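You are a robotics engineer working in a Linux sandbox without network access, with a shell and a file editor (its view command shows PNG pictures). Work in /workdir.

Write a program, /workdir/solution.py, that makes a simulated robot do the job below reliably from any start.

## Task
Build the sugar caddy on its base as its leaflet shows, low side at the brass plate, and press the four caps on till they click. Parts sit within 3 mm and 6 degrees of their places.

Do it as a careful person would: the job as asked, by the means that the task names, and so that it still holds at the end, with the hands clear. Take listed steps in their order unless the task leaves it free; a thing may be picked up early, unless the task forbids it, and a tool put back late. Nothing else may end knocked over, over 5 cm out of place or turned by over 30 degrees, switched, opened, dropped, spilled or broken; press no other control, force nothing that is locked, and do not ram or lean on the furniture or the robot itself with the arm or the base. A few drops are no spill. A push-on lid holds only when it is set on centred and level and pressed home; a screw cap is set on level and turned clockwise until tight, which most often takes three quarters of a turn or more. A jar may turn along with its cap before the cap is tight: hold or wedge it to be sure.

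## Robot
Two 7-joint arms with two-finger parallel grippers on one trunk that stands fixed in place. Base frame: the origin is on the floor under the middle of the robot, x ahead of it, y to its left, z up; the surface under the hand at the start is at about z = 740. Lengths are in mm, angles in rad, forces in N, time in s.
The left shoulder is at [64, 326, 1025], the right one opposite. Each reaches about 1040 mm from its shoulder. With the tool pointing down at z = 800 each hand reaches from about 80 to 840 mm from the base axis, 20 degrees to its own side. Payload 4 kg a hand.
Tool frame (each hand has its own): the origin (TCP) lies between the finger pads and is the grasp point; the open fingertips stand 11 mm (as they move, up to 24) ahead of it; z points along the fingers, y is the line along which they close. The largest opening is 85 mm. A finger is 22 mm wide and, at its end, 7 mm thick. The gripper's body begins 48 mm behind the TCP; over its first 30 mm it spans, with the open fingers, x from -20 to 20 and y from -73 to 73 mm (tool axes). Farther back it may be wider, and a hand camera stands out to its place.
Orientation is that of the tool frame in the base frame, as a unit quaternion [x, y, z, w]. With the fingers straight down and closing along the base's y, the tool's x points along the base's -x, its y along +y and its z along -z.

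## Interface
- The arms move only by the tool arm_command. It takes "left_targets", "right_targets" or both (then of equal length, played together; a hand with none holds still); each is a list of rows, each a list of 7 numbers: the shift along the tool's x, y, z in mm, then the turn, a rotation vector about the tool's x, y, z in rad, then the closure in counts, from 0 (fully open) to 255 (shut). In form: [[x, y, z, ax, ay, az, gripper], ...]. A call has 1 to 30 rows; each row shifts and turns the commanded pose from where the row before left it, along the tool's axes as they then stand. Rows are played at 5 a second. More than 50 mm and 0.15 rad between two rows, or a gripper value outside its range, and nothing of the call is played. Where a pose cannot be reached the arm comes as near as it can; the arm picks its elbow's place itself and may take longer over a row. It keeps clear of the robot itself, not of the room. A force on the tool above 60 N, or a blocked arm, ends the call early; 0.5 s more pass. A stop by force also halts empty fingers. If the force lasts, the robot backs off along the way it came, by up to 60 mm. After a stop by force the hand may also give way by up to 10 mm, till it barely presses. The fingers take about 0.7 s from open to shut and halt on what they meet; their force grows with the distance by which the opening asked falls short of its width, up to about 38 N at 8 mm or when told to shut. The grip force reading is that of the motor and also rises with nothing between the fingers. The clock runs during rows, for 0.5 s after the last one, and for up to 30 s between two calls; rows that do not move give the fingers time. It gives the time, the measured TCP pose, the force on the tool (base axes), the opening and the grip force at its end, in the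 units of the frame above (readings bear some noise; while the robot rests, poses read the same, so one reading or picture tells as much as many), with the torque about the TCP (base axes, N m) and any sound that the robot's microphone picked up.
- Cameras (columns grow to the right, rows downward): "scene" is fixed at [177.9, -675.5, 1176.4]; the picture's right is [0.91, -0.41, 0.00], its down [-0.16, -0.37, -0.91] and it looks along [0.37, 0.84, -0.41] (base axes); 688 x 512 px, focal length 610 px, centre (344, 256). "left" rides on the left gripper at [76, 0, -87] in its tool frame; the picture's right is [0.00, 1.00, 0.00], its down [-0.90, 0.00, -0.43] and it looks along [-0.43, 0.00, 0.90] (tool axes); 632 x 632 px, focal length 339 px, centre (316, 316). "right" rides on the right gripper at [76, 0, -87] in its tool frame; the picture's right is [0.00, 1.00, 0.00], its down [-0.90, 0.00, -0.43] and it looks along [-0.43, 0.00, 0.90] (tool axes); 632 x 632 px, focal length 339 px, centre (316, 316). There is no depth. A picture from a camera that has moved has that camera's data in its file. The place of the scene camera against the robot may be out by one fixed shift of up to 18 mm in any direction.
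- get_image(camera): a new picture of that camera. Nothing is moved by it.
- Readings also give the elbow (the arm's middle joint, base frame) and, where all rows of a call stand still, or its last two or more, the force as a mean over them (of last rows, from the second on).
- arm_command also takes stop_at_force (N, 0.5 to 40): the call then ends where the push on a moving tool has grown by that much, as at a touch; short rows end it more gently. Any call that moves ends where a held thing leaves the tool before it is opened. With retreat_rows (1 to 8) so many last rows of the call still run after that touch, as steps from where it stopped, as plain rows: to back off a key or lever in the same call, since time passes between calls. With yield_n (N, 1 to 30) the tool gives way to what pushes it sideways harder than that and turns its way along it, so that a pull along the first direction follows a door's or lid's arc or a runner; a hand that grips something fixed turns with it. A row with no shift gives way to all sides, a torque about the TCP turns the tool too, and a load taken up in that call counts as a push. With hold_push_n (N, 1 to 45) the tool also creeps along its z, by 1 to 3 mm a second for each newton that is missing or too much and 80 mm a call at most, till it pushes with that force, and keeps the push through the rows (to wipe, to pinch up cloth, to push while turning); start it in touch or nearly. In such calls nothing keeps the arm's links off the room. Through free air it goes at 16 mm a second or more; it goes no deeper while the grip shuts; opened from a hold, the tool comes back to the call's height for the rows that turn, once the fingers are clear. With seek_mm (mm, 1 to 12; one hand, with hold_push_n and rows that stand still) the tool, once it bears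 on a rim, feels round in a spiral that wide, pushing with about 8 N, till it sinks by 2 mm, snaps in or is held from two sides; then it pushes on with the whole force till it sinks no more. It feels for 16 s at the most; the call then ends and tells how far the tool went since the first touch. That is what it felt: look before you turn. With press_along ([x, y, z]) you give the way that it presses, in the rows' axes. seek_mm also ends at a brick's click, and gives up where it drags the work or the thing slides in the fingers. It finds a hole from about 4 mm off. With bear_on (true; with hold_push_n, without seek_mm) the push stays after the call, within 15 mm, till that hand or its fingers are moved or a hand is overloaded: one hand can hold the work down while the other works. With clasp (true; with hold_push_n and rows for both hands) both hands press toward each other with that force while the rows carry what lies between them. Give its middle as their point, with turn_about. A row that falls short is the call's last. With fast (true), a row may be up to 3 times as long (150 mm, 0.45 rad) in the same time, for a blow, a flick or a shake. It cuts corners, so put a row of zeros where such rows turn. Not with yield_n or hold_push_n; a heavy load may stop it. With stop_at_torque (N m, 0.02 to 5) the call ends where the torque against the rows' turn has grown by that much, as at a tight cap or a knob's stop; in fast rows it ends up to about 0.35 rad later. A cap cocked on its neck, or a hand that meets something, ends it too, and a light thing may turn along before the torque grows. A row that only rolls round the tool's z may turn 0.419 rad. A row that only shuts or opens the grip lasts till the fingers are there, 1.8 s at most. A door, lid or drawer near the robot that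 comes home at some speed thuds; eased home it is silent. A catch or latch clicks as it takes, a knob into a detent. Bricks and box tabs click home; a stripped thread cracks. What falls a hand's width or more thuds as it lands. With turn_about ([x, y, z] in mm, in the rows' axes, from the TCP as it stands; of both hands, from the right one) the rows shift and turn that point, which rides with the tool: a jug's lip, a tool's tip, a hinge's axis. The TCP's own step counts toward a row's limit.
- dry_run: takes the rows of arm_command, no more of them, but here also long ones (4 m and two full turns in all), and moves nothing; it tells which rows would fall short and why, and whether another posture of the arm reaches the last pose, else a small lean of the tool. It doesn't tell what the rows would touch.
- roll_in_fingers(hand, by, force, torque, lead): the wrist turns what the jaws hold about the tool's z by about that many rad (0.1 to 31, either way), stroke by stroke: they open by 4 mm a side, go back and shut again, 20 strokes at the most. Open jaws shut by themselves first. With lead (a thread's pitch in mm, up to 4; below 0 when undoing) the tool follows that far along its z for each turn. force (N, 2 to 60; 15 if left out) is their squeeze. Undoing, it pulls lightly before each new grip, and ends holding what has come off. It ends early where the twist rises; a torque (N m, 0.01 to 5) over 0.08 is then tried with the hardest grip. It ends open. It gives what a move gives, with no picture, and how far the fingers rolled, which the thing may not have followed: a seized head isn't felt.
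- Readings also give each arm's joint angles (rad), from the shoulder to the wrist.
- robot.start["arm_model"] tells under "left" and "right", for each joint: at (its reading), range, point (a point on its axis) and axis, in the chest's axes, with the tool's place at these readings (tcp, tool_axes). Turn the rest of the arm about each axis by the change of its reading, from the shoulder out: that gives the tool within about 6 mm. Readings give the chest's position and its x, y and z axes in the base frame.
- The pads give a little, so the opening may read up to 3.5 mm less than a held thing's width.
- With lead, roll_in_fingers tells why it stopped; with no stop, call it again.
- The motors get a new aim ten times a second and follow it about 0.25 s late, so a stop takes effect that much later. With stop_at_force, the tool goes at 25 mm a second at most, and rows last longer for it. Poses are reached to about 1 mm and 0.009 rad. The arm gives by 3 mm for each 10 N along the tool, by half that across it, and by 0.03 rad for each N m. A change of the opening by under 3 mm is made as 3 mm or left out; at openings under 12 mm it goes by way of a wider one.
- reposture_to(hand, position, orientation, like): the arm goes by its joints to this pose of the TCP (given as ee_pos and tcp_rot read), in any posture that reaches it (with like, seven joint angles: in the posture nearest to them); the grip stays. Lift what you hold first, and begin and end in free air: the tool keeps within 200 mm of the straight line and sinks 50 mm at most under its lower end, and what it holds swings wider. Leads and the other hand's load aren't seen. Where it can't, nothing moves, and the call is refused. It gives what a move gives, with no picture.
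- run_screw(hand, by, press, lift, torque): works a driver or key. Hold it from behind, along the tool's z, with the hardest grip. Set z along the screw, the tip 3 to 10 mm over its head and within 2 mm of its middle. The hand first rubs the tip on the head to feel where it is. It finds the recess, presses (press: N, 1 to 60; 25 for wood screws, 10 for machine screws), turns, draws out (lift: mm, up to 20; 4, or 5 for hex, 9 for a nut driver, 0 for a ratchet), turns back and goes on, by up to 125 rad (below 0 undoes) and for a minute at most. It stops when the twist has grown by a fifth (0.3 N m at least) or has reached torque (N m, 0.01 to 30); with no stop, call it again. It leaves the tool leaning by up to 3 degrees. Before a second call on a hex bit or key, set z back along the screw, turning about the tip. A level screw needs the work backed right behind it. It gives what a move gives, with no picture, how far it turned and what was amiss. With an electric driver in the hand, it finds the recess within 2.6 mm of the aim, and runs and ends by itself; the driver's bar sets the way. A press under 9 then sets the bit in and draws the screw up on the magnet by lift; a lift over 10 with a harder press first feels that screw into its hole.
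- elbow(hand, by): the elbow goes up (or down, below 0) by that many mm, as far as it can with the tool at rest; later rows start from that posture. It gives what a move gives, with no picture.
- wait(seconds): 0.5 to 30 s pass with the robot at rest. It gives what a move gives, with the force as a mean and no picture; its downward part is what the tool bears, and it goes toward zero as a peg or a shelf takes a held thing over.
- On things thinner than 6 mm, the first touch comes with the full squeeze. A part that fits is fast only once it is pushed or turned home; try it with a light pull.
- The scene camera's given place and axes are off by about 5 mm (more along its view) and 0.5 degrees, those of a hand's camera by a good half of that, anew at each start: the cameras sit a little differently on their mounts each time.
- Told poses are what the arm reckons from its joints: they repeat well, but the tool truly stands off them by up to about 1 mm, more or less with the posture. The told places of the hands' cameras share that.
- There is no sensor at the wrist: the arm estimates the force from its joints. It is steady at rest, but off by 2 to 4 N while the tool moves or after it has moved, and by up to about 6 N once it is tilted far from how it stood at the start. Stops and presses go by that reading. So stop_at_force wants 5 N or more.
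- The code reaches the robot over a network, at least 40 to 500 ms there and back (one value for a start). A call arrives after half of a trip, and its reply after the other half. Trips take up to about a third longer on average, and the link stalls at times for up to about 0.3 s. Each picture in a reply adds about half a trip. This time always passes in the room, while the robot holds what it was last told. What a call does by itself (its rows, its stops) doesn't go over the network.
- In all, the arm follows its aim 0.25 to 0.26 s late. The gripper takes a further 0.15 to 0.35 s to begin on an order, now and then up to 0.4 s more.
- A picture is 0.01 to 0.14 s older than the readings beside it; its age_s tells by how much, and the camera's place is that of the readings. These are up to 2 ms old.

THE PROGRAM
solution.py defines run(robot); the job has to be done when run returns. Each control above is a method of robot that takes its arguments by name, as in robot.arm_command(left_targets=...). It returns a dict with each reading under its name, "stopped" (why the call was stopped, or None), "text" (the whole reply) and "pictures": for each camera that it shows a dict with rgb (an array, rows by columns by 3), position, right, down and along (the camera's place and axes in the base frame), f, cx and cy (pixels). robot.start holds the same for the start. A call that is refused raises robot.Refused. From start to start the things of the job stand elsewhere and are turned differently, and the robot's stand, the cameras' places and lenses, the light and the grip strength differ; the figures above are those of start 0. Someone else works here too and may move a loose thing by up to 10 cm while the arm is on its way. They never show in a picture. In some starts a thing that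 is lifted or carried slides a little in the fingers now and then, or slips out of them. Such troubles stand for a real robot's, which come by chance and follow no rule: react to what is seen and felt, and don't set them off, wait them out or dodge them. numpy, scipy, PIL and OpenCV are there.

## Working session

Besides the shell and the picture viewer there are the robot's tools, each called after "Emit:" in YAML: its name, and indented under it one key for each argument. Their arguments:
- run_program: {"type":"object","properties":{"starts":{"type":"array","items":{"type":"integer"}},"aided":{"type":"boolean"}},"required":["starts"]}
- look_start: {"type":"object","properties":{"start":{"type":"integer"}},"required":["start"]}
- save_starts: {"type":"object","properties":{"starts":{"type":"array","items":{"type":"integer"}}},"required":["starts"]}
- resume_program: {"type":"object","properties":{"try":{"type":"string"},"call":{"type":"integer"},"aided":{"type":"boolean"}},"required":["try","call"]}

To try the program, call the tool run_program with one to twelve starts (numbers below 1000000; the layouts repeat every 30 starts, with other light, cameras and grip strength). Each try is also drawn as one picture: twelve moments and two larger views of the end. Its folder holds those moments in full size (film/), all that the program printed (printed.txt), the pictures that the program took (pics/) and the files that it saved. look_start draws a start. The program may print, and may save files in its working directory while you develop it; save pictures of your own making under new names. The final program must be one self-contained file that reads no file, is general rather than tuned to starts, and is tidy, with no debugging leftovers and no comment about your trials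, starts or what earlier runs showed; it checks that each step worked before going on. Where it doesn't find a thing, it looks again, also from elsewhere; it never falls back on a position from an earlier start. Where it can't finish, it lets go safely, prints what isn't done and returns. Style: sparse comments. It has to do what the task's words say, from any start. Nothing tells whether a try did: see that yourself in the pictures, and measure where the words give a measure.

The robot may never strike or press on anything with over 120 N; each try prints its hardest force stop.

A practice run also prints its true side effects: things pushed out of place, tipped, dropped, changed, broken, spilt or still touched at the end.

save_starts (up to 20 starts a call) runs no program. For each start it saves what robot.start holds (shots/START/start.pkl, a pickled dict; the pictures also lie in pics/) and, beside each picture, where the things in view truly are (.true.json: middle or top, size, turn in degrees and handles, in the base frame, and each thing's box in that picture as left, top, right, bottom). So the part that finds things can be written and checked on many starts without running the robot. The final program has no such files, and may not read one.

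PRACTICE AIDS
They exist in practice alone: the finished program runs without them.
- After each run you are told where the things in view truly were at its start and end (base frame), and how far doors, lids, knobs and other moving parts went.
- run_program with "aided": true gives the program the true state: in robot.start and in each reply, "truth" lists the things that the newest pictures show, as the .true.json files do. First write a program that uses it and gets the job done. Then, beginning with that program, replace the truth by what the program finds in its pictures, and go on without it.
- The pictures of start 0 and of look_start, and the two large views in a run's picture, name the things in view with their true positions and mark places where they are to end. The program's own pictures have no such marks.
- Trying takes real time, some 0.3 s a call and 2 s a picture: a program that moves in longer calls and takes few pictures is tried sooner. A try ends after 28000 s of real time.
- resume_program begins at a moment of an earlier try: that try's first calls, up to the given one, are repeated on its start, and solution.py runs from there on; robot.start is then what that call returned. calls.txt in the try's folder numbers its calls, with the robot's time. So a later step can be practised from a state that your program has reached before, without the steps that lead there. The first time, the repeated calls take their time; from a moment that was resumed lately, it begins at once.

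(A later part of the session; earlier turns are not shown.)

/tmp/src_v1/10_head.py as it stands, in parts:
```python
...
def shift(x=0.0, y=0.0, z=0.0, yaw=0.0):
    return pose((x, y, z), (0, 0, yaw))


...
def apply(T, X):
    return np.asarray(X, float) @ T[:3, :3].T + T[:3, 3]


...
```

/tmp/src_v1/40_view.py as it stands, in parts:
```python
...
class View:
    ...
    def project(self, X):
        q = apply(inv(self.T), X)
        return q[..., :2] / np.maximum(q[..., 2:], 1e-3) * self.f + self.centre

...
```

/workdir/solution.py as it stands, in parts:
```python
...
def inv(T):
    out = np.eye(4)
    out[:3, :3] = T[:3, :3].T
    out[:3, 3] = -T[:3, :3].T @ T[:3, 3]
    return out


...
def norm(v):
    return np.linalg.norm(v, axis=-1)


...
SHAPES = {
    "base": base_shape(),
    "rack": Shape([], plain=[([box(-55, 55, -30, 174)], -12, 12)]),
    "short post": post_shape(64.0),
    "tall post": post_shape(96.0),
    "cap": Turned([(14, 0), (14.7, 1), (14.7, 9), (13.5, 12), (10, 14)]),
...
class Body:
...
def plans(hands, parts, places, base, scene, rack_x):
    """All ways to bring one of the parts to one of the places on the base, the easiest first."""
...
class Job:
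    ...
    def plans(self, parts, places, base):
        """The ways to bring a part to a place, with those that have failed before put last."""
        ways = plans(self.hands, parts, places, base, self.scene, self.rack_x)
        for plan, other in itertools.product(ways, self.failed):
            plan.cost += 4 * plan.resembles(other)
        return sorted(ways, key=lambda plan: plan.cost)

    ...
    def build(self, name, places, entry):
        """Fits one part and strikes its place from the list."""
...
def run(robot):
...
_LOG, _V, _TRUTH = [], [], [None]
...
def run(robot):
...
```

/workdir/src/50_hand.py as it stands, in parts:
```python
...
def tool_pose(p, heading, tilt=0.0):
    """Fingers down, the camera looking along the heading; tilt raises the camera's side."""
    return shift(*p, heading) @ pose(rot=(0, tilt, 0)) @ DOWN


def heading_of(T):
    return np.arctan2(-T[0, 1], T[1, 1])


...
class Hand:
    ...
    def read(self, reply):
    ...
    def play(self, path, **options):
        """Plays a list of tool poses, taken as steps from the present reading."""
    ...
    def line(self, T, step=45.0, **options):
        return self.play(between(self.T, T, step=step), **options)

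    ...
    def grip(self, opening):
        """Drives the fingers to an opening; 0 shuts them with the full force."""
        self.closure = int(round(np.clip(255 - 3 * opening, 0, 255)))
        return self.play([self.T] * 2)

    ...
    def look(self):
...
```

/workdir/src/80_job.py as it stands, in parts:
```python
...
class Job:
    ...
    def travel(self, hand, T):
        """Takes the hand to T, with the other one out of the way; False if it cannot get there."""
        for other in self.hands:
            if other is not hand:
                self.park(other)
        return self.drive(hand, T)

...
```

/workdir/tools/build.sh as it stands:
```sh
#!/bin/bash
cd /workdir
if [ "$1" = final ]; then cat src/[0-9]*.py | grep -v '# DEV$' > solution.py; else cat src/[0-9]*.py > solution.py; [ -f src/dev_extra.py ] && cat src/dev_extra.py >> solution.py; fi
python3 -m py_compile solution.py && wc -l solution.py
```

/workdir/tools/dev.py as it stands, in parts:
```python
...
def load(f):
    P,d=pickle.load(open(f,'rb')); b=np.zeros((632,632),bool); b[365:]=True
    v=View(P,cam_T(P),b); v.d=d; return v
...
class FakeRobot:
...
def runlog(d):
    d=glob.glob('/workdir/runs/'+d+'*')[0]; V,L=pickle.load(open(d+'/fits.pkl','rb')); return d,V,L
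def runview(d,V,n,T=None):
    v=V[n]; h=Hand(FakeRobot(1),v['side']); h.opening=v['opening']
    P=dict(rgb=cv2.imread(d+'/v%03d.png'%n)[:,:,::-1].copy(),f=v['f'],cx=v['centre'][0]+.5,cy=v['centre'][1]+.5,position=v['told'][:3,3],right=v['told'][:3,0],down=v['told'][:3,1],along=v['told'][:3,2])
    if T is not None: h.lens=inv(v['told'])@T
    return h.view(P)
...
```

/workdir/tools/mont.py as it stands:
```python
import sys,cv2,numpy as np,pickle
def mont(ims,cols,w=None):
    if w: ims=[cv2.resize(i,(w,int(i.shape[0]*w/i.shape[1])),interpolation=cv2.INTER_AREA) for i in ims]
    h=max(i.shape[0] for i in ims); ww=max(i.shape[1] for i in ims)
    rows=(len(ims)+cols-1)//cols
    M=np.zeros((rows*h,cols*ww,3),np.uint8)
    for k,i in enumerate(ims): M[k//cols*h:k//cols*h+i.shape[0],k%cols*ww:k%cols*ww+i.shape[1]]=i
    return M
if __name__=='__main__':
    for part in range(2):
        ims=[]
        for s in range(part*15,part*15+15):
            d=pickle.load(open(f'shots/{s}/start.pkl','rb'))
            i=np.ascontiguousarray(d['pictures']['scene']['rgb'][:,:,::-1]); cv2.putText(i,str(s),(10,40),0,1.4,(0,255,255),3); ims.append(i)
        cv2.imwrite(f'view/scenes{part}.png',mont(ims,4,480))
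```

```bash
cd /workdir; sed -n '/=====/,$p' runs/015_start3/log.txt | cut -c1-190 | head -20; echo; grep -E '=====|EVENT|SETBACK|true-bel|pressed|placed|down|dry|relay|cpu' runs/015_start5/log.txt | cut -c1-170 | awk '/true-bel/{k=$4" "$5" "$6" "$8; split($4,a,"["); if (prev==1) next; prev=1; print; next} {prev=0; print}'
```

```text
p12 c54 ===== short post left 0.21 [479.06 -153.79 740.00] [-118.00 -78.00 -12.00] -0.00
p13 c58 see 0.97 195 [1.29 -0.68 -0.52 | 0.2 0.6 -17.3]
p14 c60 see 0.97 186 [-0.11 -0.30 -0.79 | 0.2 -0.5 -1.7]
p14 c63 gripped short post 28.00 [0.00 0.90 -0.90] [0.40 -0.56 0.10 | 0.5 7.2 3.4]
p14 c66 EVENT 121.70 None stopped in row 4 (left hand): the held thing left the tool; the commanded pose is now the measured one 0.00 85.20
p14 c66 SETBACK the short post slipped out of the fingers
p20 c90 base again 0.97
p20 c90 found tall post 0.95 [355.29 -57.81 739.52] 104.81
p20 c90 found tall post 0.94 [395.09 243.85 739.32] 44.69
p20 c90 found short post 0.94 [390.27 -273.61 739.95] -30.19
p20 c90 found tall post 0.59 [815.60 400.93 739.55] -26.91
p20 c90 found short post 0.38 [440.52 -54.32 740.65] 107.74
p20 c90 found tall post 0.34 [446.43 -81.50 741.42] -85.75
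p20 c90 found cap 0.97 [450.53 -266.79 740.05] -0.00
p20 c90 found cap 0.97 [516.28 -364.90 739.94] 0.00
p20 c90 found cap 0.87 [551.71 -125.54 739.92] -0.00
p20 c90 found cap 0.86 [411.80 -160.45 739.99] -0.00
p20 c90 SETBACK not found: short post
p26 c113 base again 0.96
p26 c113 found short post 0.96 [390.96 -273.70 739.63] -28.89

p12 c48 ===== short post right 0 [268.07 -86.62 740.00] [-118.00 -78.00 -12.00] -0.00
p15 c65 true-believed [0.52 -0.27 3.99] tilt 1 believed 0.2
p20 c77 down -0.58 [-1.00 -0.40 4.50] None
p21 c82 placed 0.95 369 [0.27 -0.10 -0.52 | -0.6 -10.4 -0.2]
p21 c82 ===== short post right 2.05 [253.38 304.85 740.00] [118.00 -78.00 -12.00] -0.00
p24 c97 true-believed [1.30 -0.60 -0.95] tilt 0 believed 0.1
p28 c107 down -0.18 [0.60 -2.30 3.60] None
p29 c112 placed 0.94 369 [0.04 0.58 -0.01 | 9.4 0.3 -4.9]
p29 c112 ===== tall post left 0 [238.25 67.50 740.00] [118.00 78.00 -12.00] -0.00
p32 c129 true-believed [0.05 0.70 0.17] tilt 0 believed 0.2
p36 c139 down -1.25 [0.90 -0.40 3.20] None
p37 c144 placed 0.95 68 [-0.07 0.01 -0.10 | 0.3 -0.3 -2.7]
p37 c144 ===== tall post left 0.55 [300.37 452.91 740.00] [-118.00 78.00 -12.00] -0.00
p38 c148 SETBACK the tall post faces another way
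p44 c172 ===== tall post left 0.54 [301.13 452.85 740.00] [-118.00 78.00 -12.00] -0.00
p47 c189 true-believed [1.07 -0.76 0.58] tilt 0 believed 0.2
p52 c201 down 0.25 [0.70 1.00 2.50] None
p53 c206 placed 0.97 574 [0.23 0.35 -1.03 | 9.3 -6.8 -3.7]
p53 c206 ===== front board left 1.10 [404.38 411.84 751.09] [0.00 -78.00 0.00] 0.40
p56 c222 true-believed [1.42 -0.51 -0.70] tilt 0 believed 0.1
p60 c232 down -0.04 [0.90 1.10 1.10] None
p61 c237 placed 0.82 259 [-0.19 -0.45 0.08 | 2.4 0.9 -0.4]
p61 c237 ===== back board left 1.09 [404.48 315.84 751.06] [0.00 78.00 0.00] 0.22
p64 c252 true-believed [0.89 -0.92 -0.72] tilt 0 believed 0.2
p68 c263 down -0.28 [0.70 -1.10 -0.90] None
p69 c268 placed 0.92 257 [0.66 -0.27 -0.64 | -0.0 1.0 -1.0]
p69 c268 ===== end board right 1.91 [460.09 -168.54 751.85] [118.00 0.00 0.00] 0.22
p72 c286 true-believed [-0.48 -0.85 -0.39] tilt 0 believed 0.3
p76 c297 down -0.51 [-1.10 -2.20 2.80] None
p77 c302 placed 0.90 277 [-0.70 0.17 0.27 | -1.3 -1.2 5.4]
p77 c302 ===== end board right 1.50 [460.16 -264.54 751.98] [-118.00 0.00 0.00] 0.22
p80 c317 true-believed [-0.52 0.70 -0.60] tilt 0 believed 0.1
p84 c328 down -0.29 [-2.10 -0.90 3.90] None
p85 c333 placed 0.92 247 [-0.42 -0.17 0.24 | 0.6 -0.6 -3.7]
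p85 c333 ===== long divider left 1.88 [404.53 267.84 751.04] [0.00 26.00 0.00] 0.22
p88 c350 true-believed [0.89 -0.39 1.63] tilt 0 believed 0.5
p91 c358 down 1.57 [0.60 -1.30 2.00] None
p92 c363 placed 0.92 271 [0.72 0.05 -0.27 | -1.6 2.1 5.4]
p92 c363 ===== long divider left 1.29 [404.43 363.84 751.08] [0.00 -26.00 0.00] 0.22
p95 c378 true-believed [0.51 0.08 -1.24] tilt 0 believed 0.4
p99 c389 down 0.12 [-0.30 -0.50 4.10] None
p100 c394 placed 0.96 260 [0.97 -0.65 -0.23 | -1.8 1.3 1.3]
p100 c394 ===== sloped divider right 0.88 [460.20 -312.54 752.04] [-39.30 0.00 0.00] 0.22
p103 c411 true-believed [0.35 1.18 0.25] tilt 0 believed 0.0
p106 c420 EVENT 639.20 None stopped in row 4 (right hand): the force on the tool changed by as much as was asked; the commanded pose now l 18.00 8.80
p106 c420 down 3.01 [-1.00 -1.20 2.70] stopped in row 4 (right hand): the force on the tool changed by as much as was asked; the commanded pose now lies on the row's line
p107 c421 true-believed [-0.21 0.45 5.08] tilt 0 believed 0.2
p109 c428 EVENT 656.60 None stopped in row 4 (right hand): the force on the tool changed by as much as was asked; the commanded pose now l 18.00 8.80
p109 c428 down 3.47 [1.60 -0.80 1.50] stopped in row 4 (right hand): the force on the tool changed by as much as was asked; the commanded pose now lies on the row's line,
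p110 c429 true-believed [0.01 0.67 4.89] tilt 0 believed 0.3
p113 c438 EVENT 675.60 None stopped in row 4 (right hand): the force on the tool changed by as much as was asked; the commanded pose now l 18.00 8.80
p113 c438 down 3.62 [4.10 -1.90 2.70] stopped in row 4 (right hand): the force on the tool changed by as much as was asked; the commanded pose now lies on the row's line,
p114 c439 true-believed [0.99 0.42 4.93] tilt 0 believed 0.6
p114 c440 SETBACK the sloped divider does not go in
p115 c445 true-believed [0.41 -0.25 4.16] tilt 12 believed 12.1
p123 c476 EVENT 740.10 None stopped in row 23 (right hand): the force on the tool changed by as much as was asked; the commanded pose now  85.20 8.80
p123 c476 down 34.08 [2.20 -1.60 1.20] stopped in row 23 (right hand): the force on the tool changed by as much as was asked; the commanded pose now lies on the row's lin
p124 c477 true-believed [0.32 0.40 9.54] tilt 0 believed 0.4
p127 c485 EVENT 751.80 None stopped in row 9 (right hand): the force on the tool changed by as much as was asked; the commanded pose now l 85.20 8.80
p127 c485 down 67.70 [-2.10 -1.40 0.60] stopped in row 9 (right hand): the force on the tool changed by as much as was asked; the commanded pose now lies on the row's lin
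p128 c486 true-believed [1.72 0.57 9.48] tilt 1 believed 0.6
p130 c492 EVENT 761.70 None stopped in row 18 (right hand): the force on the tool changed by as much as was asked; the commanded pose now  85.20 8.80
p130 c492 down 44.91 [-0.60 -0.20 2.20] stopped in row 18 (right hand): the force on the tool changed by as much as was asked; the commanded pose now lies on the row's li
p131 c493 true-believed [5.97 1.05 8.28] tilt 18 believed 0.5
p131 c494 SETBACK the sloped divider does not go in
p131 c498 EVENT 775.70 None stopped in row 8 (right hand): the force on the tool changed by as much as was asked; the commanded pose now l 85.20 8.80
p131 c498 SETBACK the sloped divider cannot be put down
p131 c502 EVENT 784.50 None stopped in row 11 (right hand): the force on the tool changed by as much as was asked; the commanded pose now  85.20 8.80
p137 c526 ===== sloped divider right 0.87 [460.13 -216.54 751.91] [-39.30 0.00 0.00] 0.22
p140 c543 true-believed [0.63 0.61 -0.38] tilt 1 believed 0.9
p144 c554 down -1.05 [0.50 -1.50 0.60] None
p145 c559 placed 0.96 186 [0.34 0.08 -0.36 | 2.2 -1.3 -0.8]
p145 c559 ===== sloped divider right 0.84 [459.76 -312.27 752.04] [39.30 0.00 0.00] 0.22
p148 c574 true-believed [0.36 1.14 0.32] tilt 0 believed 0.5
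p150 c581 down -0.77 [0.90 -1.40 1.10] None
p151 c586 placed 0.93 213 [0.17 0.06 -0.09 | 1.0 0.8 1.3]
p151 c586 ===== cap right 0.10 [319.94 -162.02 740.00] [-118.00 -78.00 52.00] -0.00
p154 c601 true-believed [-0.26 -0.87 -0.59] tilt 0 believed 0.1
p157 c609 down 0.32 [-0.80 -1.00 4.40] None
p157 c614 EVENT 949.60 None stopped in row 5 (right hand): the force on the tool changed by as much as was asked; the commanded pose now l 85.20 0.00
p157 c621 EVENT 956.50 snap None 85.20 0.00
p157 c621 pressed True [-8.90 -5.90 35.10] [1.87 1.24 0.84]
p158 c626 placed 0.44 60 [-2.05 -1.09 0.08 | 0.7 -1.1 -0.0]
p158 c626 ===== cap left 0.01 [234.30 -170.23 740.00] [-118.00 78.00 84.00] -0.00
p161 c643 true-believed [-0.22 -0.42 -0.23] tilt 1 believed 0.4
p165 c653 down 0.87 [0.30 0.00 3.30] None
p165 c658 EVENT 1011.50 None stopped in row 5 (left hand): the force on the tool changed by as much as was asked; the commanded pose now li 0.00 42.40
p165 c663 EVENT 1016.40 snap None 0.00 42.40
p165 c663 pressed True [-2.20 2.70 24.60] [1.21 -1.83 0.31]
p166 c668 placed 0.97 39 [0.67 -0.00 -0.10 | 0.4 -0.2 0.1]
p166 c668 ===== cap left 0.01 [240.88 -252.41 740.00] [118.00 78.00 84.00] -0.00
p168 c680 EVENT 1039.50 thud stopped in row 9 (left hand): the held thing left the tool; the commanded pose is now the measured one 0.00 42.40
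p168 c680 SETBACK the cap slipped out of the fingers
p174 c704 ===== cap left 0.01 [307.52 -143.19 740.00] [118.00 78.00 84.00] -0.00
p177 c721 true-believed [-0.45 0.63 -0.00] tilt 1 believed 0.5
p180 c729 down 0.09 [1.60 1.00 3.90] None
p180 c734 EVENT 1123.20 None stopped in row 5 (left hand): the force on the tool changed by as much as was asked; the commanded pose now li 0.00 85.20
p180 c738 EVENT 1127.00 snap None 0.00 85.20
p180 c738 pressed True [0.30 -0.20 24.20] [1.57 0.07 -0.23]
p181 c743 placed 0.96 60 [-0.26 0.64 -0.52 | 0.5 0.4 0.0]
p181 c743 ===== cap left 0.45 [240.30 -306.73 740.00] [118.00 -78.00 52.00] -0.00
p187 c766 down 0.13 [1.10 1.00 4.90] None
p187 c771 EVENT 1171.70 None stopped in row 5 (left hand): the force on the tool changed by as much as was asked; the commanded pose now li 0.00 85.20
p187 c774 EVENT 1174.70 snap None 0.00 85.20
p187 c774 pressed True [-1.50 0.70 17.80] [1.22 -0.32 1.02]
p188 c779 placed 0.47 48 [-0.33 -0.11 0.28 | 0.2 0.3 0.0]
p188 c781 cpu 45.00
```

View /workdir/runs/015_start5/film.png

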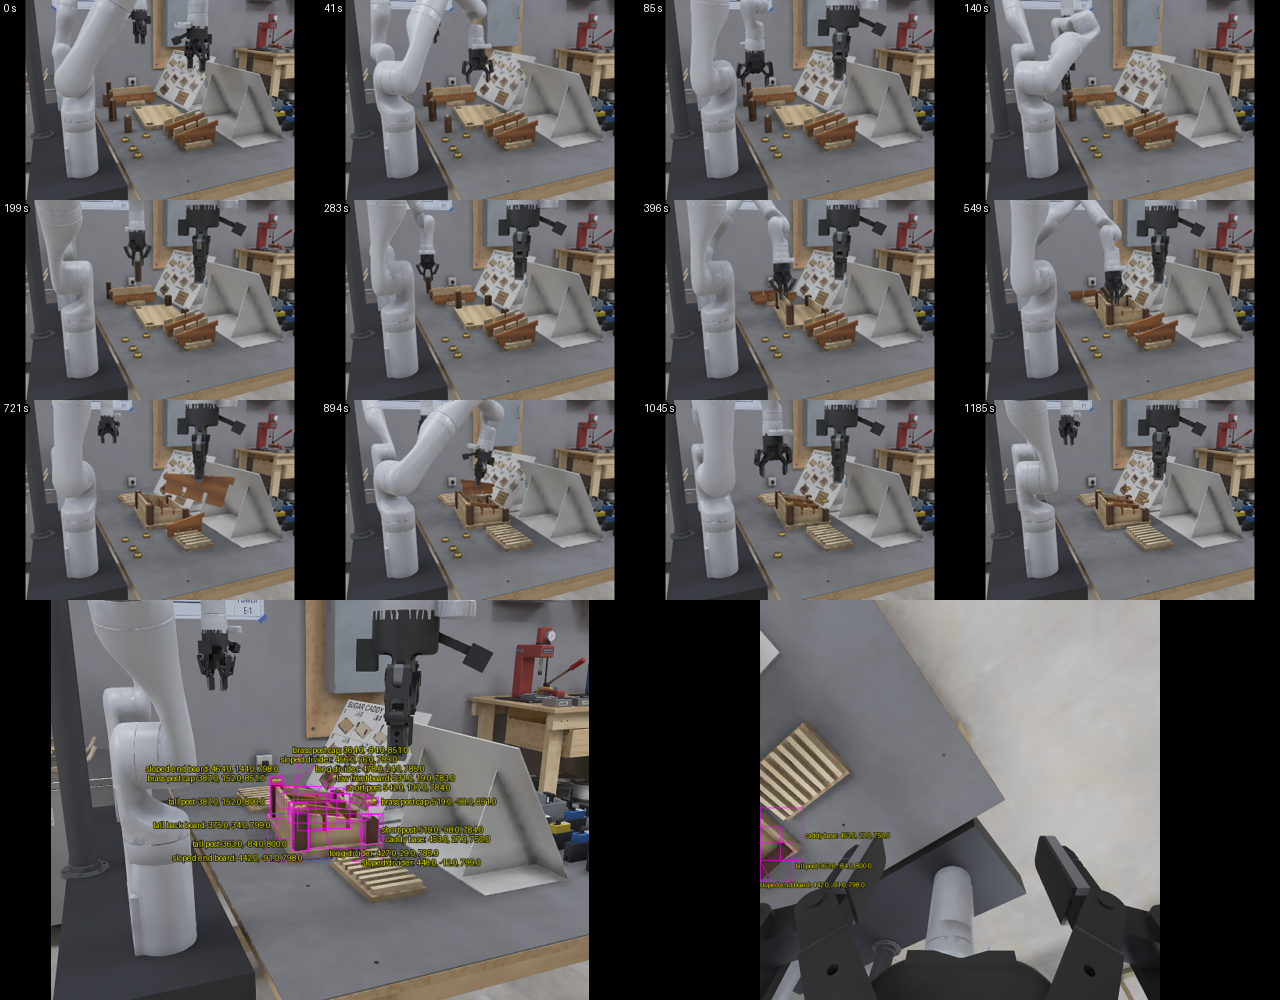

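```bash
cd /workdir; python3 tools/fits.py 015_start5 1 2 157: 158: 187: 188:; ls runs/015_start5/film; grep -E 'pressed|placed|EVENT|SETBACK' runs/015_start10/log.txt | cut -c1-150
```

```text
00_0s.png
01_41s.png
02_85s.png
03_140s.png
04_199s.png
05_283s.png
06_396s.png
07_549s.png
08_721s.png
09_894s.png
10_1045s.png
11_1185s.png
p22 c82 placed 0.91 118 [-0.25 -0.08 -0.12 | 2.4 0.7 -7.8]
p33 c120 placed 0.87 144 [0.11 -0.01 0.09 | -1.4 -0.7 0.7]
p44 c156 placed 0.00 0 [0.00 0.00 0.00 | 0.0 0.0 0.0]
p54 c200 EVENT 268.20 None stopped in row 7 (left hand): the force on the tool changed by as much as was asked; the commanded pose now li 28.00 40.00
p59 c214 placed 0.87 534 [-0.15 -0.21 -1.03 | 3.6 -1.1 -1.0]
p67 c244 placed 0.93 270 [0.24 0.06 -0.09 | 1.2 -0.0 0.1]
p77 c279 placed 0.87 276 [0.14 0.56 0.13 | 4.2 2.3 3.1]
p85 c312 placed 0.97 223 [-0.10 -0.22 -0.23 | -3.0 0.9 -3.2]
p93 c343 placed 0.94 235 [0.22 0.17 0.24 | 1.9 3.7 -0.2]
p100 c374 placed 0.80 257 [0.62 0.84 -0.49 | 2.0 0.8 -1.0]
p106 c401 placed 0.92 246 [-0.95 0.52 -0.52 | -1.1 -1.4 -2.1]
p117 c440 placed 0.93 188 [-0.62 0.04 -0.31 | -0.5 -2.8 -2.2]
p123 c467 placed 0.94 247 [0.01 1.44 0.16 | 1.0 1.0 1.5]
p130 c497 EVENT 642.60 None stopped in row 5 (right hand): the force on the tool changed by as much as was asked; the commanded pose now l 18.00 0.00
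p130 c505 EVENT 649.30 snap None 18.00 0.00
p130 c505 pressed True [-2.90 -1.80 26.70] [3.16 1.07 1.30]
p131 c510 placed 0.96 60 [0.26 0.29 -0.42 | 0.1 -1.1 0.1]
p136 c539 EVENT 700.30 None stopped in row 5 (left hand): the force on the tool changed by as much as was asked; the commanded pose now li 0.00 42.40
p136 c545 EVENT 705.30 snap None 0.00 42.40
p136 c545 pressed True [1.40 3.40 18.80] [1.69 -0.44 1.20]
p137 c550 placed 0.93 42 [0.28 0.30 0.05 | -0.2 0.0 -0.0]
p147 c588 EVENT 756.70 None stopped in row 5 (right hand): the force on the tool changed by as much as was asked; the commanded pose now l 42.40 0.00
p147 c594 EVENT 761.70 snap None 42.40 0.00
p147 c594 pressed True [-6.90 -3.00 26.80] [1.80 1.38 -1.10]
p148 c599 placed 0.96 60 [0.44 -0.49 -0.32 | -0.1 0.2 -0.0]
p154 c635 EVENT 810.70 snap None 42.40 0.00
p154 c635 pressed True [-7.10 -5.90 33.60] [1.31 1.34 -1.54]
p155 c640 placed 0.96 60 [-0.27 0.13 -0.08 | -0.3 0.2 -0.0]
```

View /workdir/view/a.png

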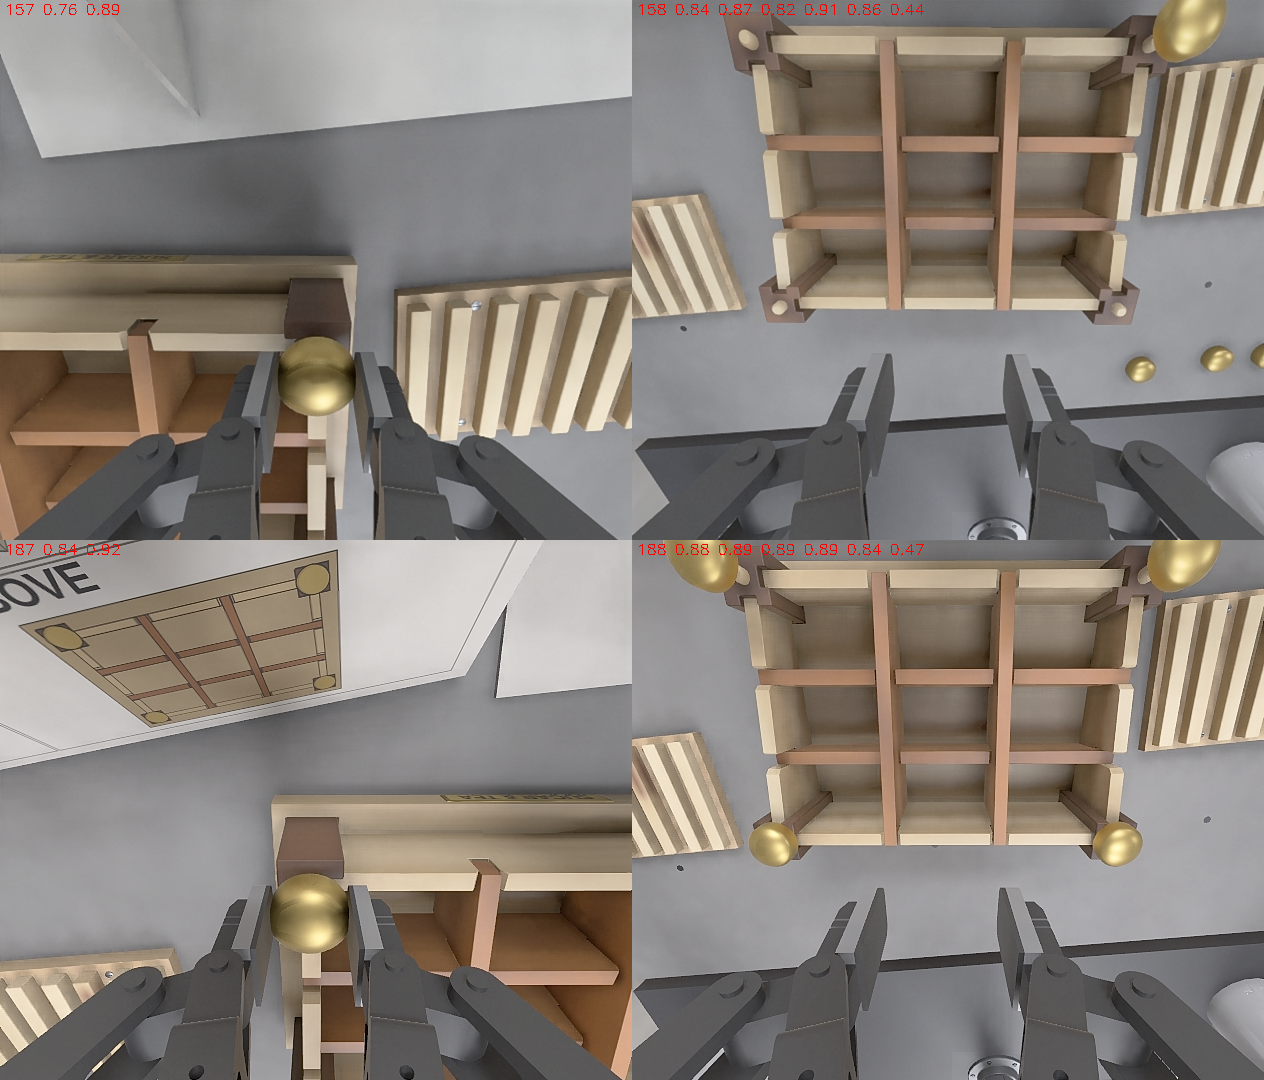

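```bash
cd /workdir; grep -E '===== cap' runs/015_start10/log.txt | cut -c1-150; python3 - <<'E'
exec(open('/workdir/tools/dev.py').read())
for r in ('015_start5','015_start10'):
    d,V,L=runlog(r); print(r)
    last=None
    for n,v in enumerate(V):
        if n>120 and v['truth']:
            c=[tuple(int(x) for x in t['centre']) for t in v['truth'] if 'cap' in t['name']]
            if v['load'] is None and c!=last: print(n,len(v['truth']),c); last=c
E
```

```text
p123 c467 ===== cap right 2.56 [426.81 -310.54 740.00] [118.00 78.00 84.00] 0.12
p131 c510 ===== cap left 1.62 [385.09 -151.63 740.00] [-118.00 78.00 84.00] 0.12
p137 c550 ===== cap right 0.06 [405.19 -38.58 740.00] [118.00 -78.00 52.00] -0.00
p148 c599 ===== cap right 1.48 [452.94 -249.66 740.00] [-118.00 -78.00 52.00] -0.00
015_start5
132 16 [(234, -169, 747), (241, -252, 747), (320, -161, 747)]
158 16 [(234, -169, 747), (241, -252, 747), (519, -98, 851)]
166 16 [(364, -84, 851), (241, -252, 747), (519, -98, 851)]
169 16 [(364, -84, 851), (308, -142, 747), (519, -98, 851)]
181 16 [(364, -84, 851), (387, 152, 851), (519, -98, 851)]
015_start10
123 16 [(406, -39, 747), (453, -250, 747), (385, -152, 747)]
137 16 [(406, -39, 747), (453, -250, 747), (692, 142, 851)]
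148 16 [(548, -101, 819), (453, -250, 747), (692, 142, 851)]
155 16 [(548, -101, 819), (536, 135, 819), (692, 142, 851)]
```

```bash
cd /workdir; ls view pics | head -40; python3 - <<'E'
exec(open('/workdir/tools/dev.py').read())
d,V,L=runlog('015_start5')
ims=[]
for n in (152,153,159,160,167,168,182,183):
    F=[l for l in L if l['n']==n]
    if not F: continue
    v=runview(d,V,n,F[0]['T']); p=v.project(apply(F[0]['bodies'][0][1],(0,0,7))).astype(int)
    im=v.rgb[max(0,p[1]-50):p[1]+50,p[0]-50:p[0]+50,::-1]; im=cv2.resize(im,(300,300),interpolation=cv2.INTER_CUBIC); cv2.putText(im,str(n),(4,14),0,.5,(0,0,255),1); ims.append(im)
cv2.imwrite('/workdir/view/a.png',mont(ims,4))
E
```

```text
pics:

view:
a.png
b.png
scenes0.png
scenes1.png
```

View /workdir/view/a.png

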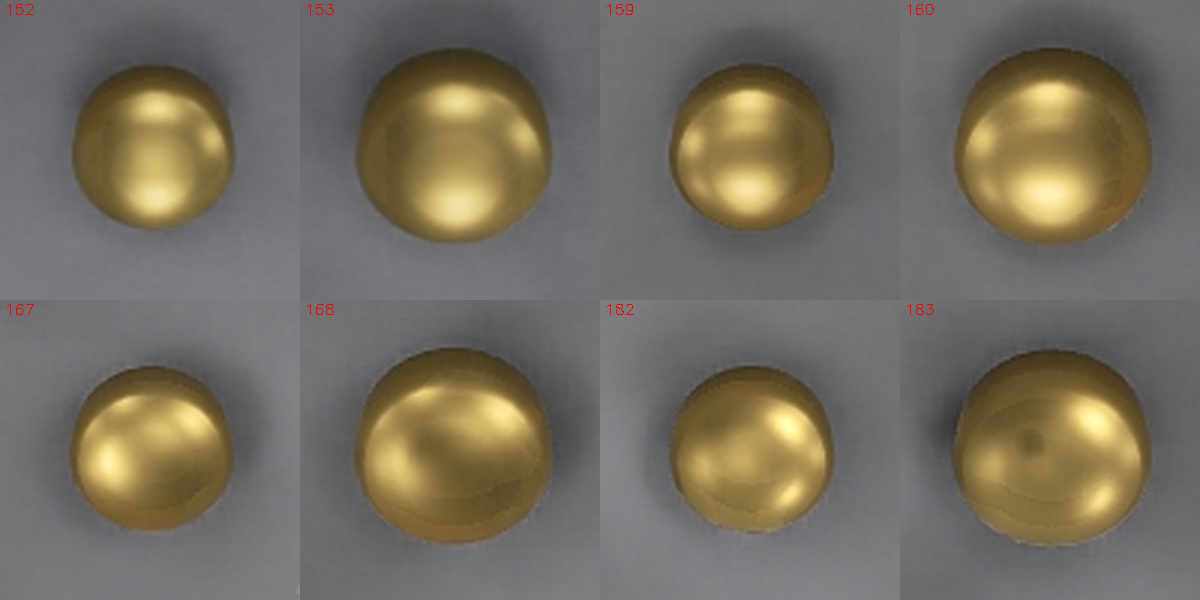

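```bash
cd /workdir; cat > tools/resume.py <<'E'
# usage: resume.py RUN PICTURE [extra.py]: builds a solution.py that goes on from the state after that picture
import subprocess,base64,zlib
exec(open('/workdir/tools/dev.py').read())
d,V,L=runlog(sys.argv[1]); n=int(sys.argv[2]); st=int(d.split('start')[-1])
l=[l for l in L if l['n']<=n and l['bodies'][0][0]=='base' and len(l['scene'])>1][-1]
lens={s:[v['lens'] for v in V[:n+1] if v['side']==s][-1] for s in('left','right')}
r=FakeRobot(st).start
state=dict(caddy=[(a,T.tolist()) for a,T in l['bodies']],rest=[(a,T.tolist()) for a,T in l['scene']],lens={k:v.tolist() for k,v in lens.items()},
           arm_model={s:{'point':np.array(r['arm_model'][s]['point']).tolist()} for s in lens},chest=list(map(float,r['chest position'])))
subprocess.run(['/workdir/tools/build.sh'])
code='''
_STATE = %r
def _resumed(self, attempt):
    bodies = [Body(n, SHAPES[n], np.array(T)) for n, T in _STATE["caddy"]]
    self.base, self.built = bodies[0], bodies[1:]
    rest = [Body(n, SHAPES[n], np.array(T)) for n, T in _STATE["rest"]]
    self.racks = [b for b in rest if b.name == "rack"]; self.loose = [b for b in rest if b.name != "rack"]
    self.rack_x = max(r.T[0, 3] for r in self.racks)
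    for h in self.hands:
        h.lens = np.array(_STATE["lens"][h.side]); h.closure = int(np.clip(255 - 3 * h.opening, 0, 255))
    for b in self.built:
        ps = [s for s in STEPS if s[0] == b.name][0][1]
        b.place = min(ps, key=lambda p: norm((self.base.T @ p)[:3, 3] - b.T[:3, 3]))
    _hook(self)
def _hook(job): pass
Job.find_kit = _resumed
_init = Job.__init__
def _init2(self, robot):
    robot.start["arm_model"] = _STATE["arm_model"]; robot.start["chest position"] = _STATE["chest"]
    _init(self, robot)
Job.__init__ = _init2
_B = inv(np.array(_STATE["caddy"][0][1]))
_DONE = [(n, (_B @ np.array(T))[:3, 3]) for n, T in _STATE["caddy"][1:]]
_ALL = STEPS
_job_steps = [(n, [p for p in ps if not any(m == n and norm(q - p[:3, 3]) < 8 for m, q in _DONE)], e) for n, ps, e in STEPS]
_r2 = _run
def _run(robot):
    global STEPS
    class _S(list):
        first = True
        def __iter__(s):
            if s.first:
                s.first = False
                return iter(_job_steps)
            return iter(_ALL)
    STEPS = _S(_ALL)
    _r2(robot)
''' % state
if len(sys.argv)>3: code+=open(sys.argv[3]).read()
open('/workdir/solution.py','a').write(code)
E
cat > /tmp/x1.py <<'E'
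def _hook(job):
    caps=[b for b in job.loose if b.name=='cap']; P=_ALL[-1][1]
    def do(xy,place):
        cap=min(caps,key=lambda b:norm(b.T[:2,3]-xy))
        job.choose=lambda name,places: job.plans([cap],places,job.base.T)[0]
        job.build('cap',[place],8)
        print(xy,place[:3,3],[t['centre'] for t in _TRUTH[0] if 'cap' in t['name']])
    do((234,-170),[p for p in P if p[0,3]<0 and p[1,3]<0][0])
    do((320,-162),[p for p in P if p[0,3]<0 and p[1,3]>0][0])
    raise RuntimeError('end')
E
python3 tools/resume.py 015_start5 151 /tmp/x1.py; sed -n 584,590p runs/015_start5/calls.txt
```

```text
1433 solution.py
584 906.5 s dry_run
585 908.1 s arm_command
586 908.4 s get_image
587 911.1 s arm_command
588 911.4 s dry_run
589 917.7 s arm_command
590 917.9 s get_image
```

Emit:
resume_program:
  try: "015_start5"
  call: 586
  aided: true

```text
start 5: the program ran to its end; ended at 1038 s after 93 calls; force stops 0; side effects: none; picture: runs/016_start5/film.png
truly, at the start (base frame, mm): caddy base middle [453.0, 27.0, 750.0], turned 84.0 degrees; short post middle [254.0, 305.0, 776.0], turned 4.0 degrees; short post middle [268.0, -86.0, 776.0], turned 79.0 degrees; tall post middle [301.0, 453.0, 792.0], turned -101.0 degrees; tall post middle [239.0, 68.0, 792.0], turned -121.0 degrees; low front board middle [405.0, 412.0, 775.0], turned 0.0 degrees; tall back board middle [405.0, 316.0, 791.0], turned 0.0 degrees; long divider middle [405.0, 364.0, 777.0], turned 0.0 degrees; long divider middle [405.0, 268.0, 777.0], turned 0.0 degrees; sloped end board middle [460.0, -168.0, 790.0], turned 0.0 degrees; sloped end board middle [460.0, -264.0, 790.0], turned 0.0 degrees; sloped divider middle [460.0, -216.0, 791.0], turned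 0.0 degrees; sloped divider middle [460.0, -312.0, 791.0], turned 0.0 degrees; brass post cap middle [234.0, -169.0, 747.0], turned -118.0 degrees; brass post cap middle [241.0, -252.0, 747.0], turned 168.0 degrees; brass post cap middle [320.0, -161.0, 747.0], turned -132.0 degrees
truly, at the end (base frame, mm): caddy base middle [453.0, 26.0, 750.0], turned 84.0 degrees; short post middle [542.0, 136.0, 784.0], turned 174.0 degrees; short post middle [519.0, -99.0, 784.0], turned 85.0 degrees; tall post middle [364.0, -84.0, 800.0], turned -6.0 degrees; tall post middle [386.0, 152.0, 800.0], turned -96.0 degrees; low front board middle [531.0, 19.0, 783.0], turned 84.0 degrees; tall back board middle [375.0, 34.0, 799.0], turned -95.0 degrees; long divider middle [478.0, 24.0, 785.0], turned 85.0 degrees; long divider middle [426.0, 29.0, 785.0], turned -95.0 degrees; sloped end board middle [464.0, 144.0, 798.0], turned 174.0 degrees; sloped end board middle [442.0, -91.0, 798.0], turned 175.0 degrees; sloped divider middle [449.0, -13.0, 799.0], turned 174.0 degrees; sloped divider middle [456.0, 66.0, 799.0], turned 174.0 degrees; brass post cap middle [519.0, -99.0, 819.0], turned 63.0 degrees; brass post cap middle [241.0, -252.0, 747.0], turned 168.0 degrees; brass post cap middle [364.0, -84.0, 851.0], turned -137.0 degrees
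(234, -170) [-118.  -78.   52.] [[519.0, -99.0, 819.0], [241.0, -252.0, 747.0], [320.0, -161.0, 747.0]]
(320, -162) [-118.   78.   84.] [[519.0, -99.0, 819.0], [241.0, -252.0, 747.0], [364.0, -84.0, 851.0]]
Traceback (most recent call last):
  File "solution.py", line 1428, in run
    _run(_Proxy(robot))
    ~~~~^^^^^^^^^^^^^^^
  File "solution.py", line 1470, in _run
    _r2(robot)
    ~~~^^^^^^^
  File "solution.py", line 1373, in run
    job.persist(job.find_kit, 4)
    ~~~~~~~~~~~^^^^^^^^^^^^^^^^^
  File "solution.py", line 1351, in persist
    return step(attempt)
  File "solution.py", line 1447, in _resumed
    _hook(self)
    ~~~~~^^^^^^
  File "solution.py", line 1480, in _hook
    raise RuntimeError('end')
RuntimeError: end
```

```bash
cd /workdir; cat > /tmp/x2.py <<'E'
def _tr(job,tag,hand):
    hand.look()
    print(tag,'| truth',[(t['name'][:7],[int(v) for v in t['centre']],t['tilt'],int(t['yaw'])) for t in _TRUTH[0] if norm(np.array(t['centre'][:2])-(519,-98))<25])
def _st(tag,hand,r):
    print(tag,hand.T[:3,3].round(1),hand.force,r[hand.side+'_wrist_torque'],hand.opening,r.get('heard'),(r['stopped'] or '')[:60])
def _hook(job):
    caps=[b for b in job.loose if b.name=='cap']; P=_ALL[-1][1]
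    cap=min(caps,key=lambda b:norm(b.T[:2,3]-(320,-162)))
    job.choose=lambda name,places: job.plans([cap],places,job.base.T)[0]
    job.build('cap',[[p for p in P if p[0,3]<0 and p[1,3]<0][0]],8)
    hand=job.hands[1]; _tr(job,'float',hand)
    top=apply(cap.T,(0,0,14+32)); h=heading_of(hand.T)
    hand.grip(0); job.travel(hand,tool_pose(top+(0,0,24+6),h))
    for i in range(9):
        _st('push',hand,hand.line(shift(z=-4)@hand.T))
    _tr(job,'pushed',hand)
    hand.line(shift(z=60)@hand.T,step=5); _tr(job,'let go',hand)
    hand.grip(44); hand.line(tool_pose(top+(0,0,-14+16),h),step=6); hand.grip(0); T=hand.T.copy()
    for i in range(4):
        _st('twist',hand,hand.play([hand.T@shift(yaw=0.1)]))
    _tr(job,'twisted',hand)
    hand.line(T)
    for i in range(5):
        _st('pull',hand,hand.line(shift(z=2)@hand.T))
    _tr(job,'pulled',hand)
    raise SystemExit
E
python3 tools/resume.py 015_start5 151 /tmp/x2.py
python3 - <<'E'
exec(open('/workdir/tools/dev.py').read())
for n in range(30):
    T=json.load(open(f'/workdir/shots/{n}/pics/000_scene.true.json'))['things']
    b=[t for t in T if 'base' in t['name']][0]
    print(n,[int(v) for v in b['centre'][:2]],[[int(v) for v in t['centre'][:2]] for t in T if 'cap' in t['name']])
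E
```

```text
1433 solution.py
0 [500, 128] [[391, -121], [364, -247], [410, -62]]
1 [454, 172] [[302, 89], [319, -232], [269, 22]]
2 [430, 100] [[276, -196], [242, -319], [342, -142]]
3 [604, 86] [[413, -160], [452, -266], [553, -125]]
4 [487, 98] [[286, -82], [288, -254], [456, -94]]
5 [453, 27] [[234, -169], [241, -252], [320, -161]]
6 [505, -12] [[291, -187], [272, -253], [364, -250]]
7 [573, 77] [[483, -132], [375, -200], [420, -131]]
8 [493, 74] [[328, -330], [360, -186], [319, -125]]
9 [484, 98] [[350, -177], [386, -102], [294, -244]]
10 [620, 21] [[406, -39], [453, -250], [385, -152]]
11 [429, 118] [[215, -170], [291, -320], [283, -111]]
12 [532, 129] [[322, -144], [426, -316], [453, -61]]
13 [445, 31] [[264, -76], [267, -206], [336, -247]]
14 [469, -5] [[301, -226], [266, -469], [464, -216]]
15 [440, 6] [[330, -222], [266, -178], [343, -172]]
16 [431, -80] [[247, -249], [255, -450], [322, -269]]
17 [480, 0] [[394, -277], [306, -220], [400, -208]]
18 [471, -36] [[344, -357], [295, -239], [379, -296]]
19 [501, -17] [[273, -261], [346, -309], [329, -222]]
20 [425, -19] [[255, -268], [238, -336], [244, -167]]
21 [509, 86] [[312, -84], [382, -169], [382, -106]]
22 [445, 6] [[290, -214], [310, -281], [384, -421]]
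23 [587, 88] [[374, -165], [445, -253], [510, -212]]
24 [452, 131] [[250, -142], [254, -244], [316, -231]]
25 [475, 91] [[270, -101], [227, -253], [327, -183]]
26 [459, -13] [[277, -174], [282, -361], [284, -283]]
27 [436, 129] [[287, -106], [299, -183], [223, -123]]
28 [572, 7] [[488, -372], [421, -281], [482, -288]]
29 [421, 34] [[241, -320], [326, -439], [271, -217], [295, -348]]
```

Emit:
resume_program:
  try: "015_start5"
  call: 586
  aided: true

```text
start 5: the program ran to its end; ended at 1007 s after 77 calls; force stops 0; side effects: caddy cap2 is still touched; picture: runs/017_start5/film.png
truly, at the start (base frame, mm): caddy base middle [453.0, 27.0, 750.0], turned 84.0 degrees; short post middle [254.0, 305.0, 776.0], turned 4.0 degrees; short post middle [268.0, -86.0, 776.0], turned 79.0 degrees; tall post middle [301.0, 453.0, 792.0], turned -101.0 degrees; tall post middle [239.0, 68.0, 792.0], turned -121.0 degrees; low front board middle [405.0, 412.0, 775.0], turned 0.0 degrees; tall back board middle [405.0, 316.0, 791.0], turned 0.0 degrees; long divider middle [405.0, 364.0, 777.0], turned 0.0 degrees; long divider middle [405.0, 268.0, 777.0], turned 0.0 degrees; sloped end board middle [460.0, -168.0, 790.0], turned 0.0 degrees; sloped end board middle [460.0, -264.0, 790.0], turned 0.0 degrees; sloped divider middle [460.0, -216.0, 791.0], turned 0.0 degrees; sloped divider middle [460.0, -312.0, 791.0], turned 0.0 degrees; brass post cap middle [234.0, -169.0, 747.0], turned -118.0 degrees; brass post cap middle [241.0, -252.0, 747.0], turned 168.0 degrees; brass post cap middle [320.0, -161.0, 747.0], turned -132.0 degrees
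truly, at the end (base frame, mm): caddy base middle [453.0, 27.0, 750.0], turned 84.0 degrees; short post middle [542.0, 137.0, 784.0], turned 174.0 degrees; short post middle [519.0, -98.0, 793.0], turned 86.0 degrees; tall post middle [362.0, -83.0, 800.0], turned -6.0 degrees; tall post middle [385.0, 152.0, 800.0], turned -96.0 degrees; low front board middle [531.0, 20.0, 787.0], turned 84.0 degrees; tall back board middle [373.0, 34.0, 799.0], turned -96.0 degrees; long divider middle [477.0, 25.0, 788.0], turned 84.0 degrees; long divider middle [426.0, 29.0, 786.0], turned -96.0 degrees; sloped end board middle [464.0, 145.0, 798.0], turned 175.0 degrees; sloped end board middle [440.0, -91.0, 802.0], turned 175.0 degrees; sloped divider middle [447.0, -11.0, 802.0], turned 175.0 degrees; sloped divider middle [455.0, 66.0, 800.0], turned 175.0 degrees; brass post cap middle [234.0, -169.0, 747.0], turned -118.0 degrees; brass post cap middle [241.0, -252.0, 747.0], turned 168.0 degrees; brass post cap middle [519.0, -98.0, 860.0], turned -146.0 degrees
float | truth [('short p', [519, -98, 784], 0, 84), ('brass p', [519, -98, 851], 0, -138)]
push [519.1 -98.8 883.9] [ 0.7 -2.6  1.9] [0.31, -0.09, 0.02] 0.0 None 
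push [519.3 -98.5 882.1] [ 1.3 -3.   7.1] [0.3, 0.0, 0.06] 0.0 None 
push [519.5 -98.  882. ] [ 0.4 -4.4 13.2] [0.36, 0.0, 0.08] 0.0 None 
push [519.8 -98.  881.9] [-0.5 -4.4 19.7] [0.33, 0.03, 0.08] 0.0 None 
push [520.6 -97.8 881.8] [-1.8 -5.5 25.4] [0.34, 0.14, 0.08] 0.0 None 
push [520.9 -97.3 881.8] [-2.  -6.1 30.5] [0.3, 0.15, 0.1] 0.0 None 
push [521.4 -97.2 881.8] [-4.1 -6.8 38.6] [0.28, 0.18, 0.09] 0.0 None 
push [522.2 -96.9 881.9] [-4.8 -7.4 43.6] [0.25, 0.26, 0.06] 0.0 None 
push [522.7 -96.9 881.9] [-5.9 -8.2 51.6] [0.26, 0.32, 0.1] 0.0 None 
pushed | truth [('short p', [520, -98, 784], 2, 84), ('brass p', [523, -96, 851], 2, -138)]
let go | truth [('short p', [519, -98, 784], 0, 84), ('brass p', [519, -98, 851], 0, -138)]
twist [518.2 -98.5 861.5] [-0.1 -3.8  0.9] [0.41, -0.01, 0.1] 29.2 None 
twist [518.3 -98.6 861.5] [ 1.  -1.1  2.7] [0.02, 0.14, 0.17] 29.2 None 
twist [518.2 -98.5 861.5] [ 0.6 -2.   2.1] [0.18, 0.1, 0.15] 29.2 None 
twist [518.2 -98.5 861.4] [ 1.7 -1.5  3. ] [0.13, 0.23, 0.12] 29.2 None 
twisted | truth [('short p', [519, -98, 784], 0, 83), ('brass p', [519, -98, 851], 0, -159)]
pull [518.9 -98.6 862.2] [ 1.2 -0.6 -1.1] [-0.12, 0.11, 0.09] 29.2 None 
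pull [518.8 -98.9 864.4] [ 0.7 -0.4 -2.7] [-0.02, -0.02, 0.1] 29.2 None 
pull [518.6 -98.9 865.8] [ 1.2 -0.2 -2.8] [-0.05, 0.08, 0.08] 29.2 None 
pull [518.7 -98.8 868.6] [ 1.1 -1.  -3.2] [0.12, 0.11, 0.08] 29.2 None 
pull [518.9 -98.8 870.7] [ 0.2 -1.2 -2.6] [0.1, 0.0, 0.02] 29.2 None 
pulled | truth [('short p', [519, -98, 793], 0, 86), ('brass p', [519, -98, 860], 0, -146)]
```

```bash
cd /workdir; cat > /tmp/xlib.py <<'E'
def _tr(job,tag,hand,xy=(519,-98)):
    hand.look()
    print(tag,'| truth',[(t['name'][:7],[int(v) for v in t['centre']],t['tilt'],int(t['yaw'])) for t in _TRUTH[0] if norm(np.array(t['centre'][:2])-xy)<25])
def _st(tag,hand,r):
    print(tag,r['t'],hand.T[:3,3].round(1),hand.force,hand.opening,r.get('heard'),(r['stopped'] or '')[:60])
E
cat /tmp/xlib.py - > /tmp/x3.py <<'E'
def _hook(job):
    caps=[b for b in job.loose if b.name=='cap']; P=_ALL[-1][1]
    cap=min(caps,key=lambda b:norm(b.T[:2,3]-(320,-162)))
    job.choose=lambda name,places: job.plans([cap],places,job.base.T)[0]
    def press(hand,cap):
        _tr(job,'set',hand)
        T = tool_pose(apply(cap.T,(0,0,14)), heading_of(hand.T)) @ shift(z=-24)
        hand.grip(0); hand.line(shift(z=8) @ T, step=8)
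        _st('touch',hand,hand.line(shift(z=-4) @ T, step=2.5, stop_at_force=6))
        while not hand.clicked and hand.force[2] < 52:
            _st('p',hand,hand.line(shift(z=-3) @ hand.T))
        _tr(job,'clicked',hand)
        _st('wait',hand,hand.read(job.robot.wait(seconds=3))); _tr(job,'waited',hand)
        for i in range(14):
            _st('up',hand,hand.line(shift(z=5) @ hand.T)); _tr(job,'   ',hand)
        raise SystemExit
    job.press=press
    job.build('cap',[[p for p in P if p[0,3]<0 and p[1,3]<0][0]],8)
E
python3 tools/resume.py 015_start5 151 /tmp/x3.py
```

```text
1433 solution.py
```

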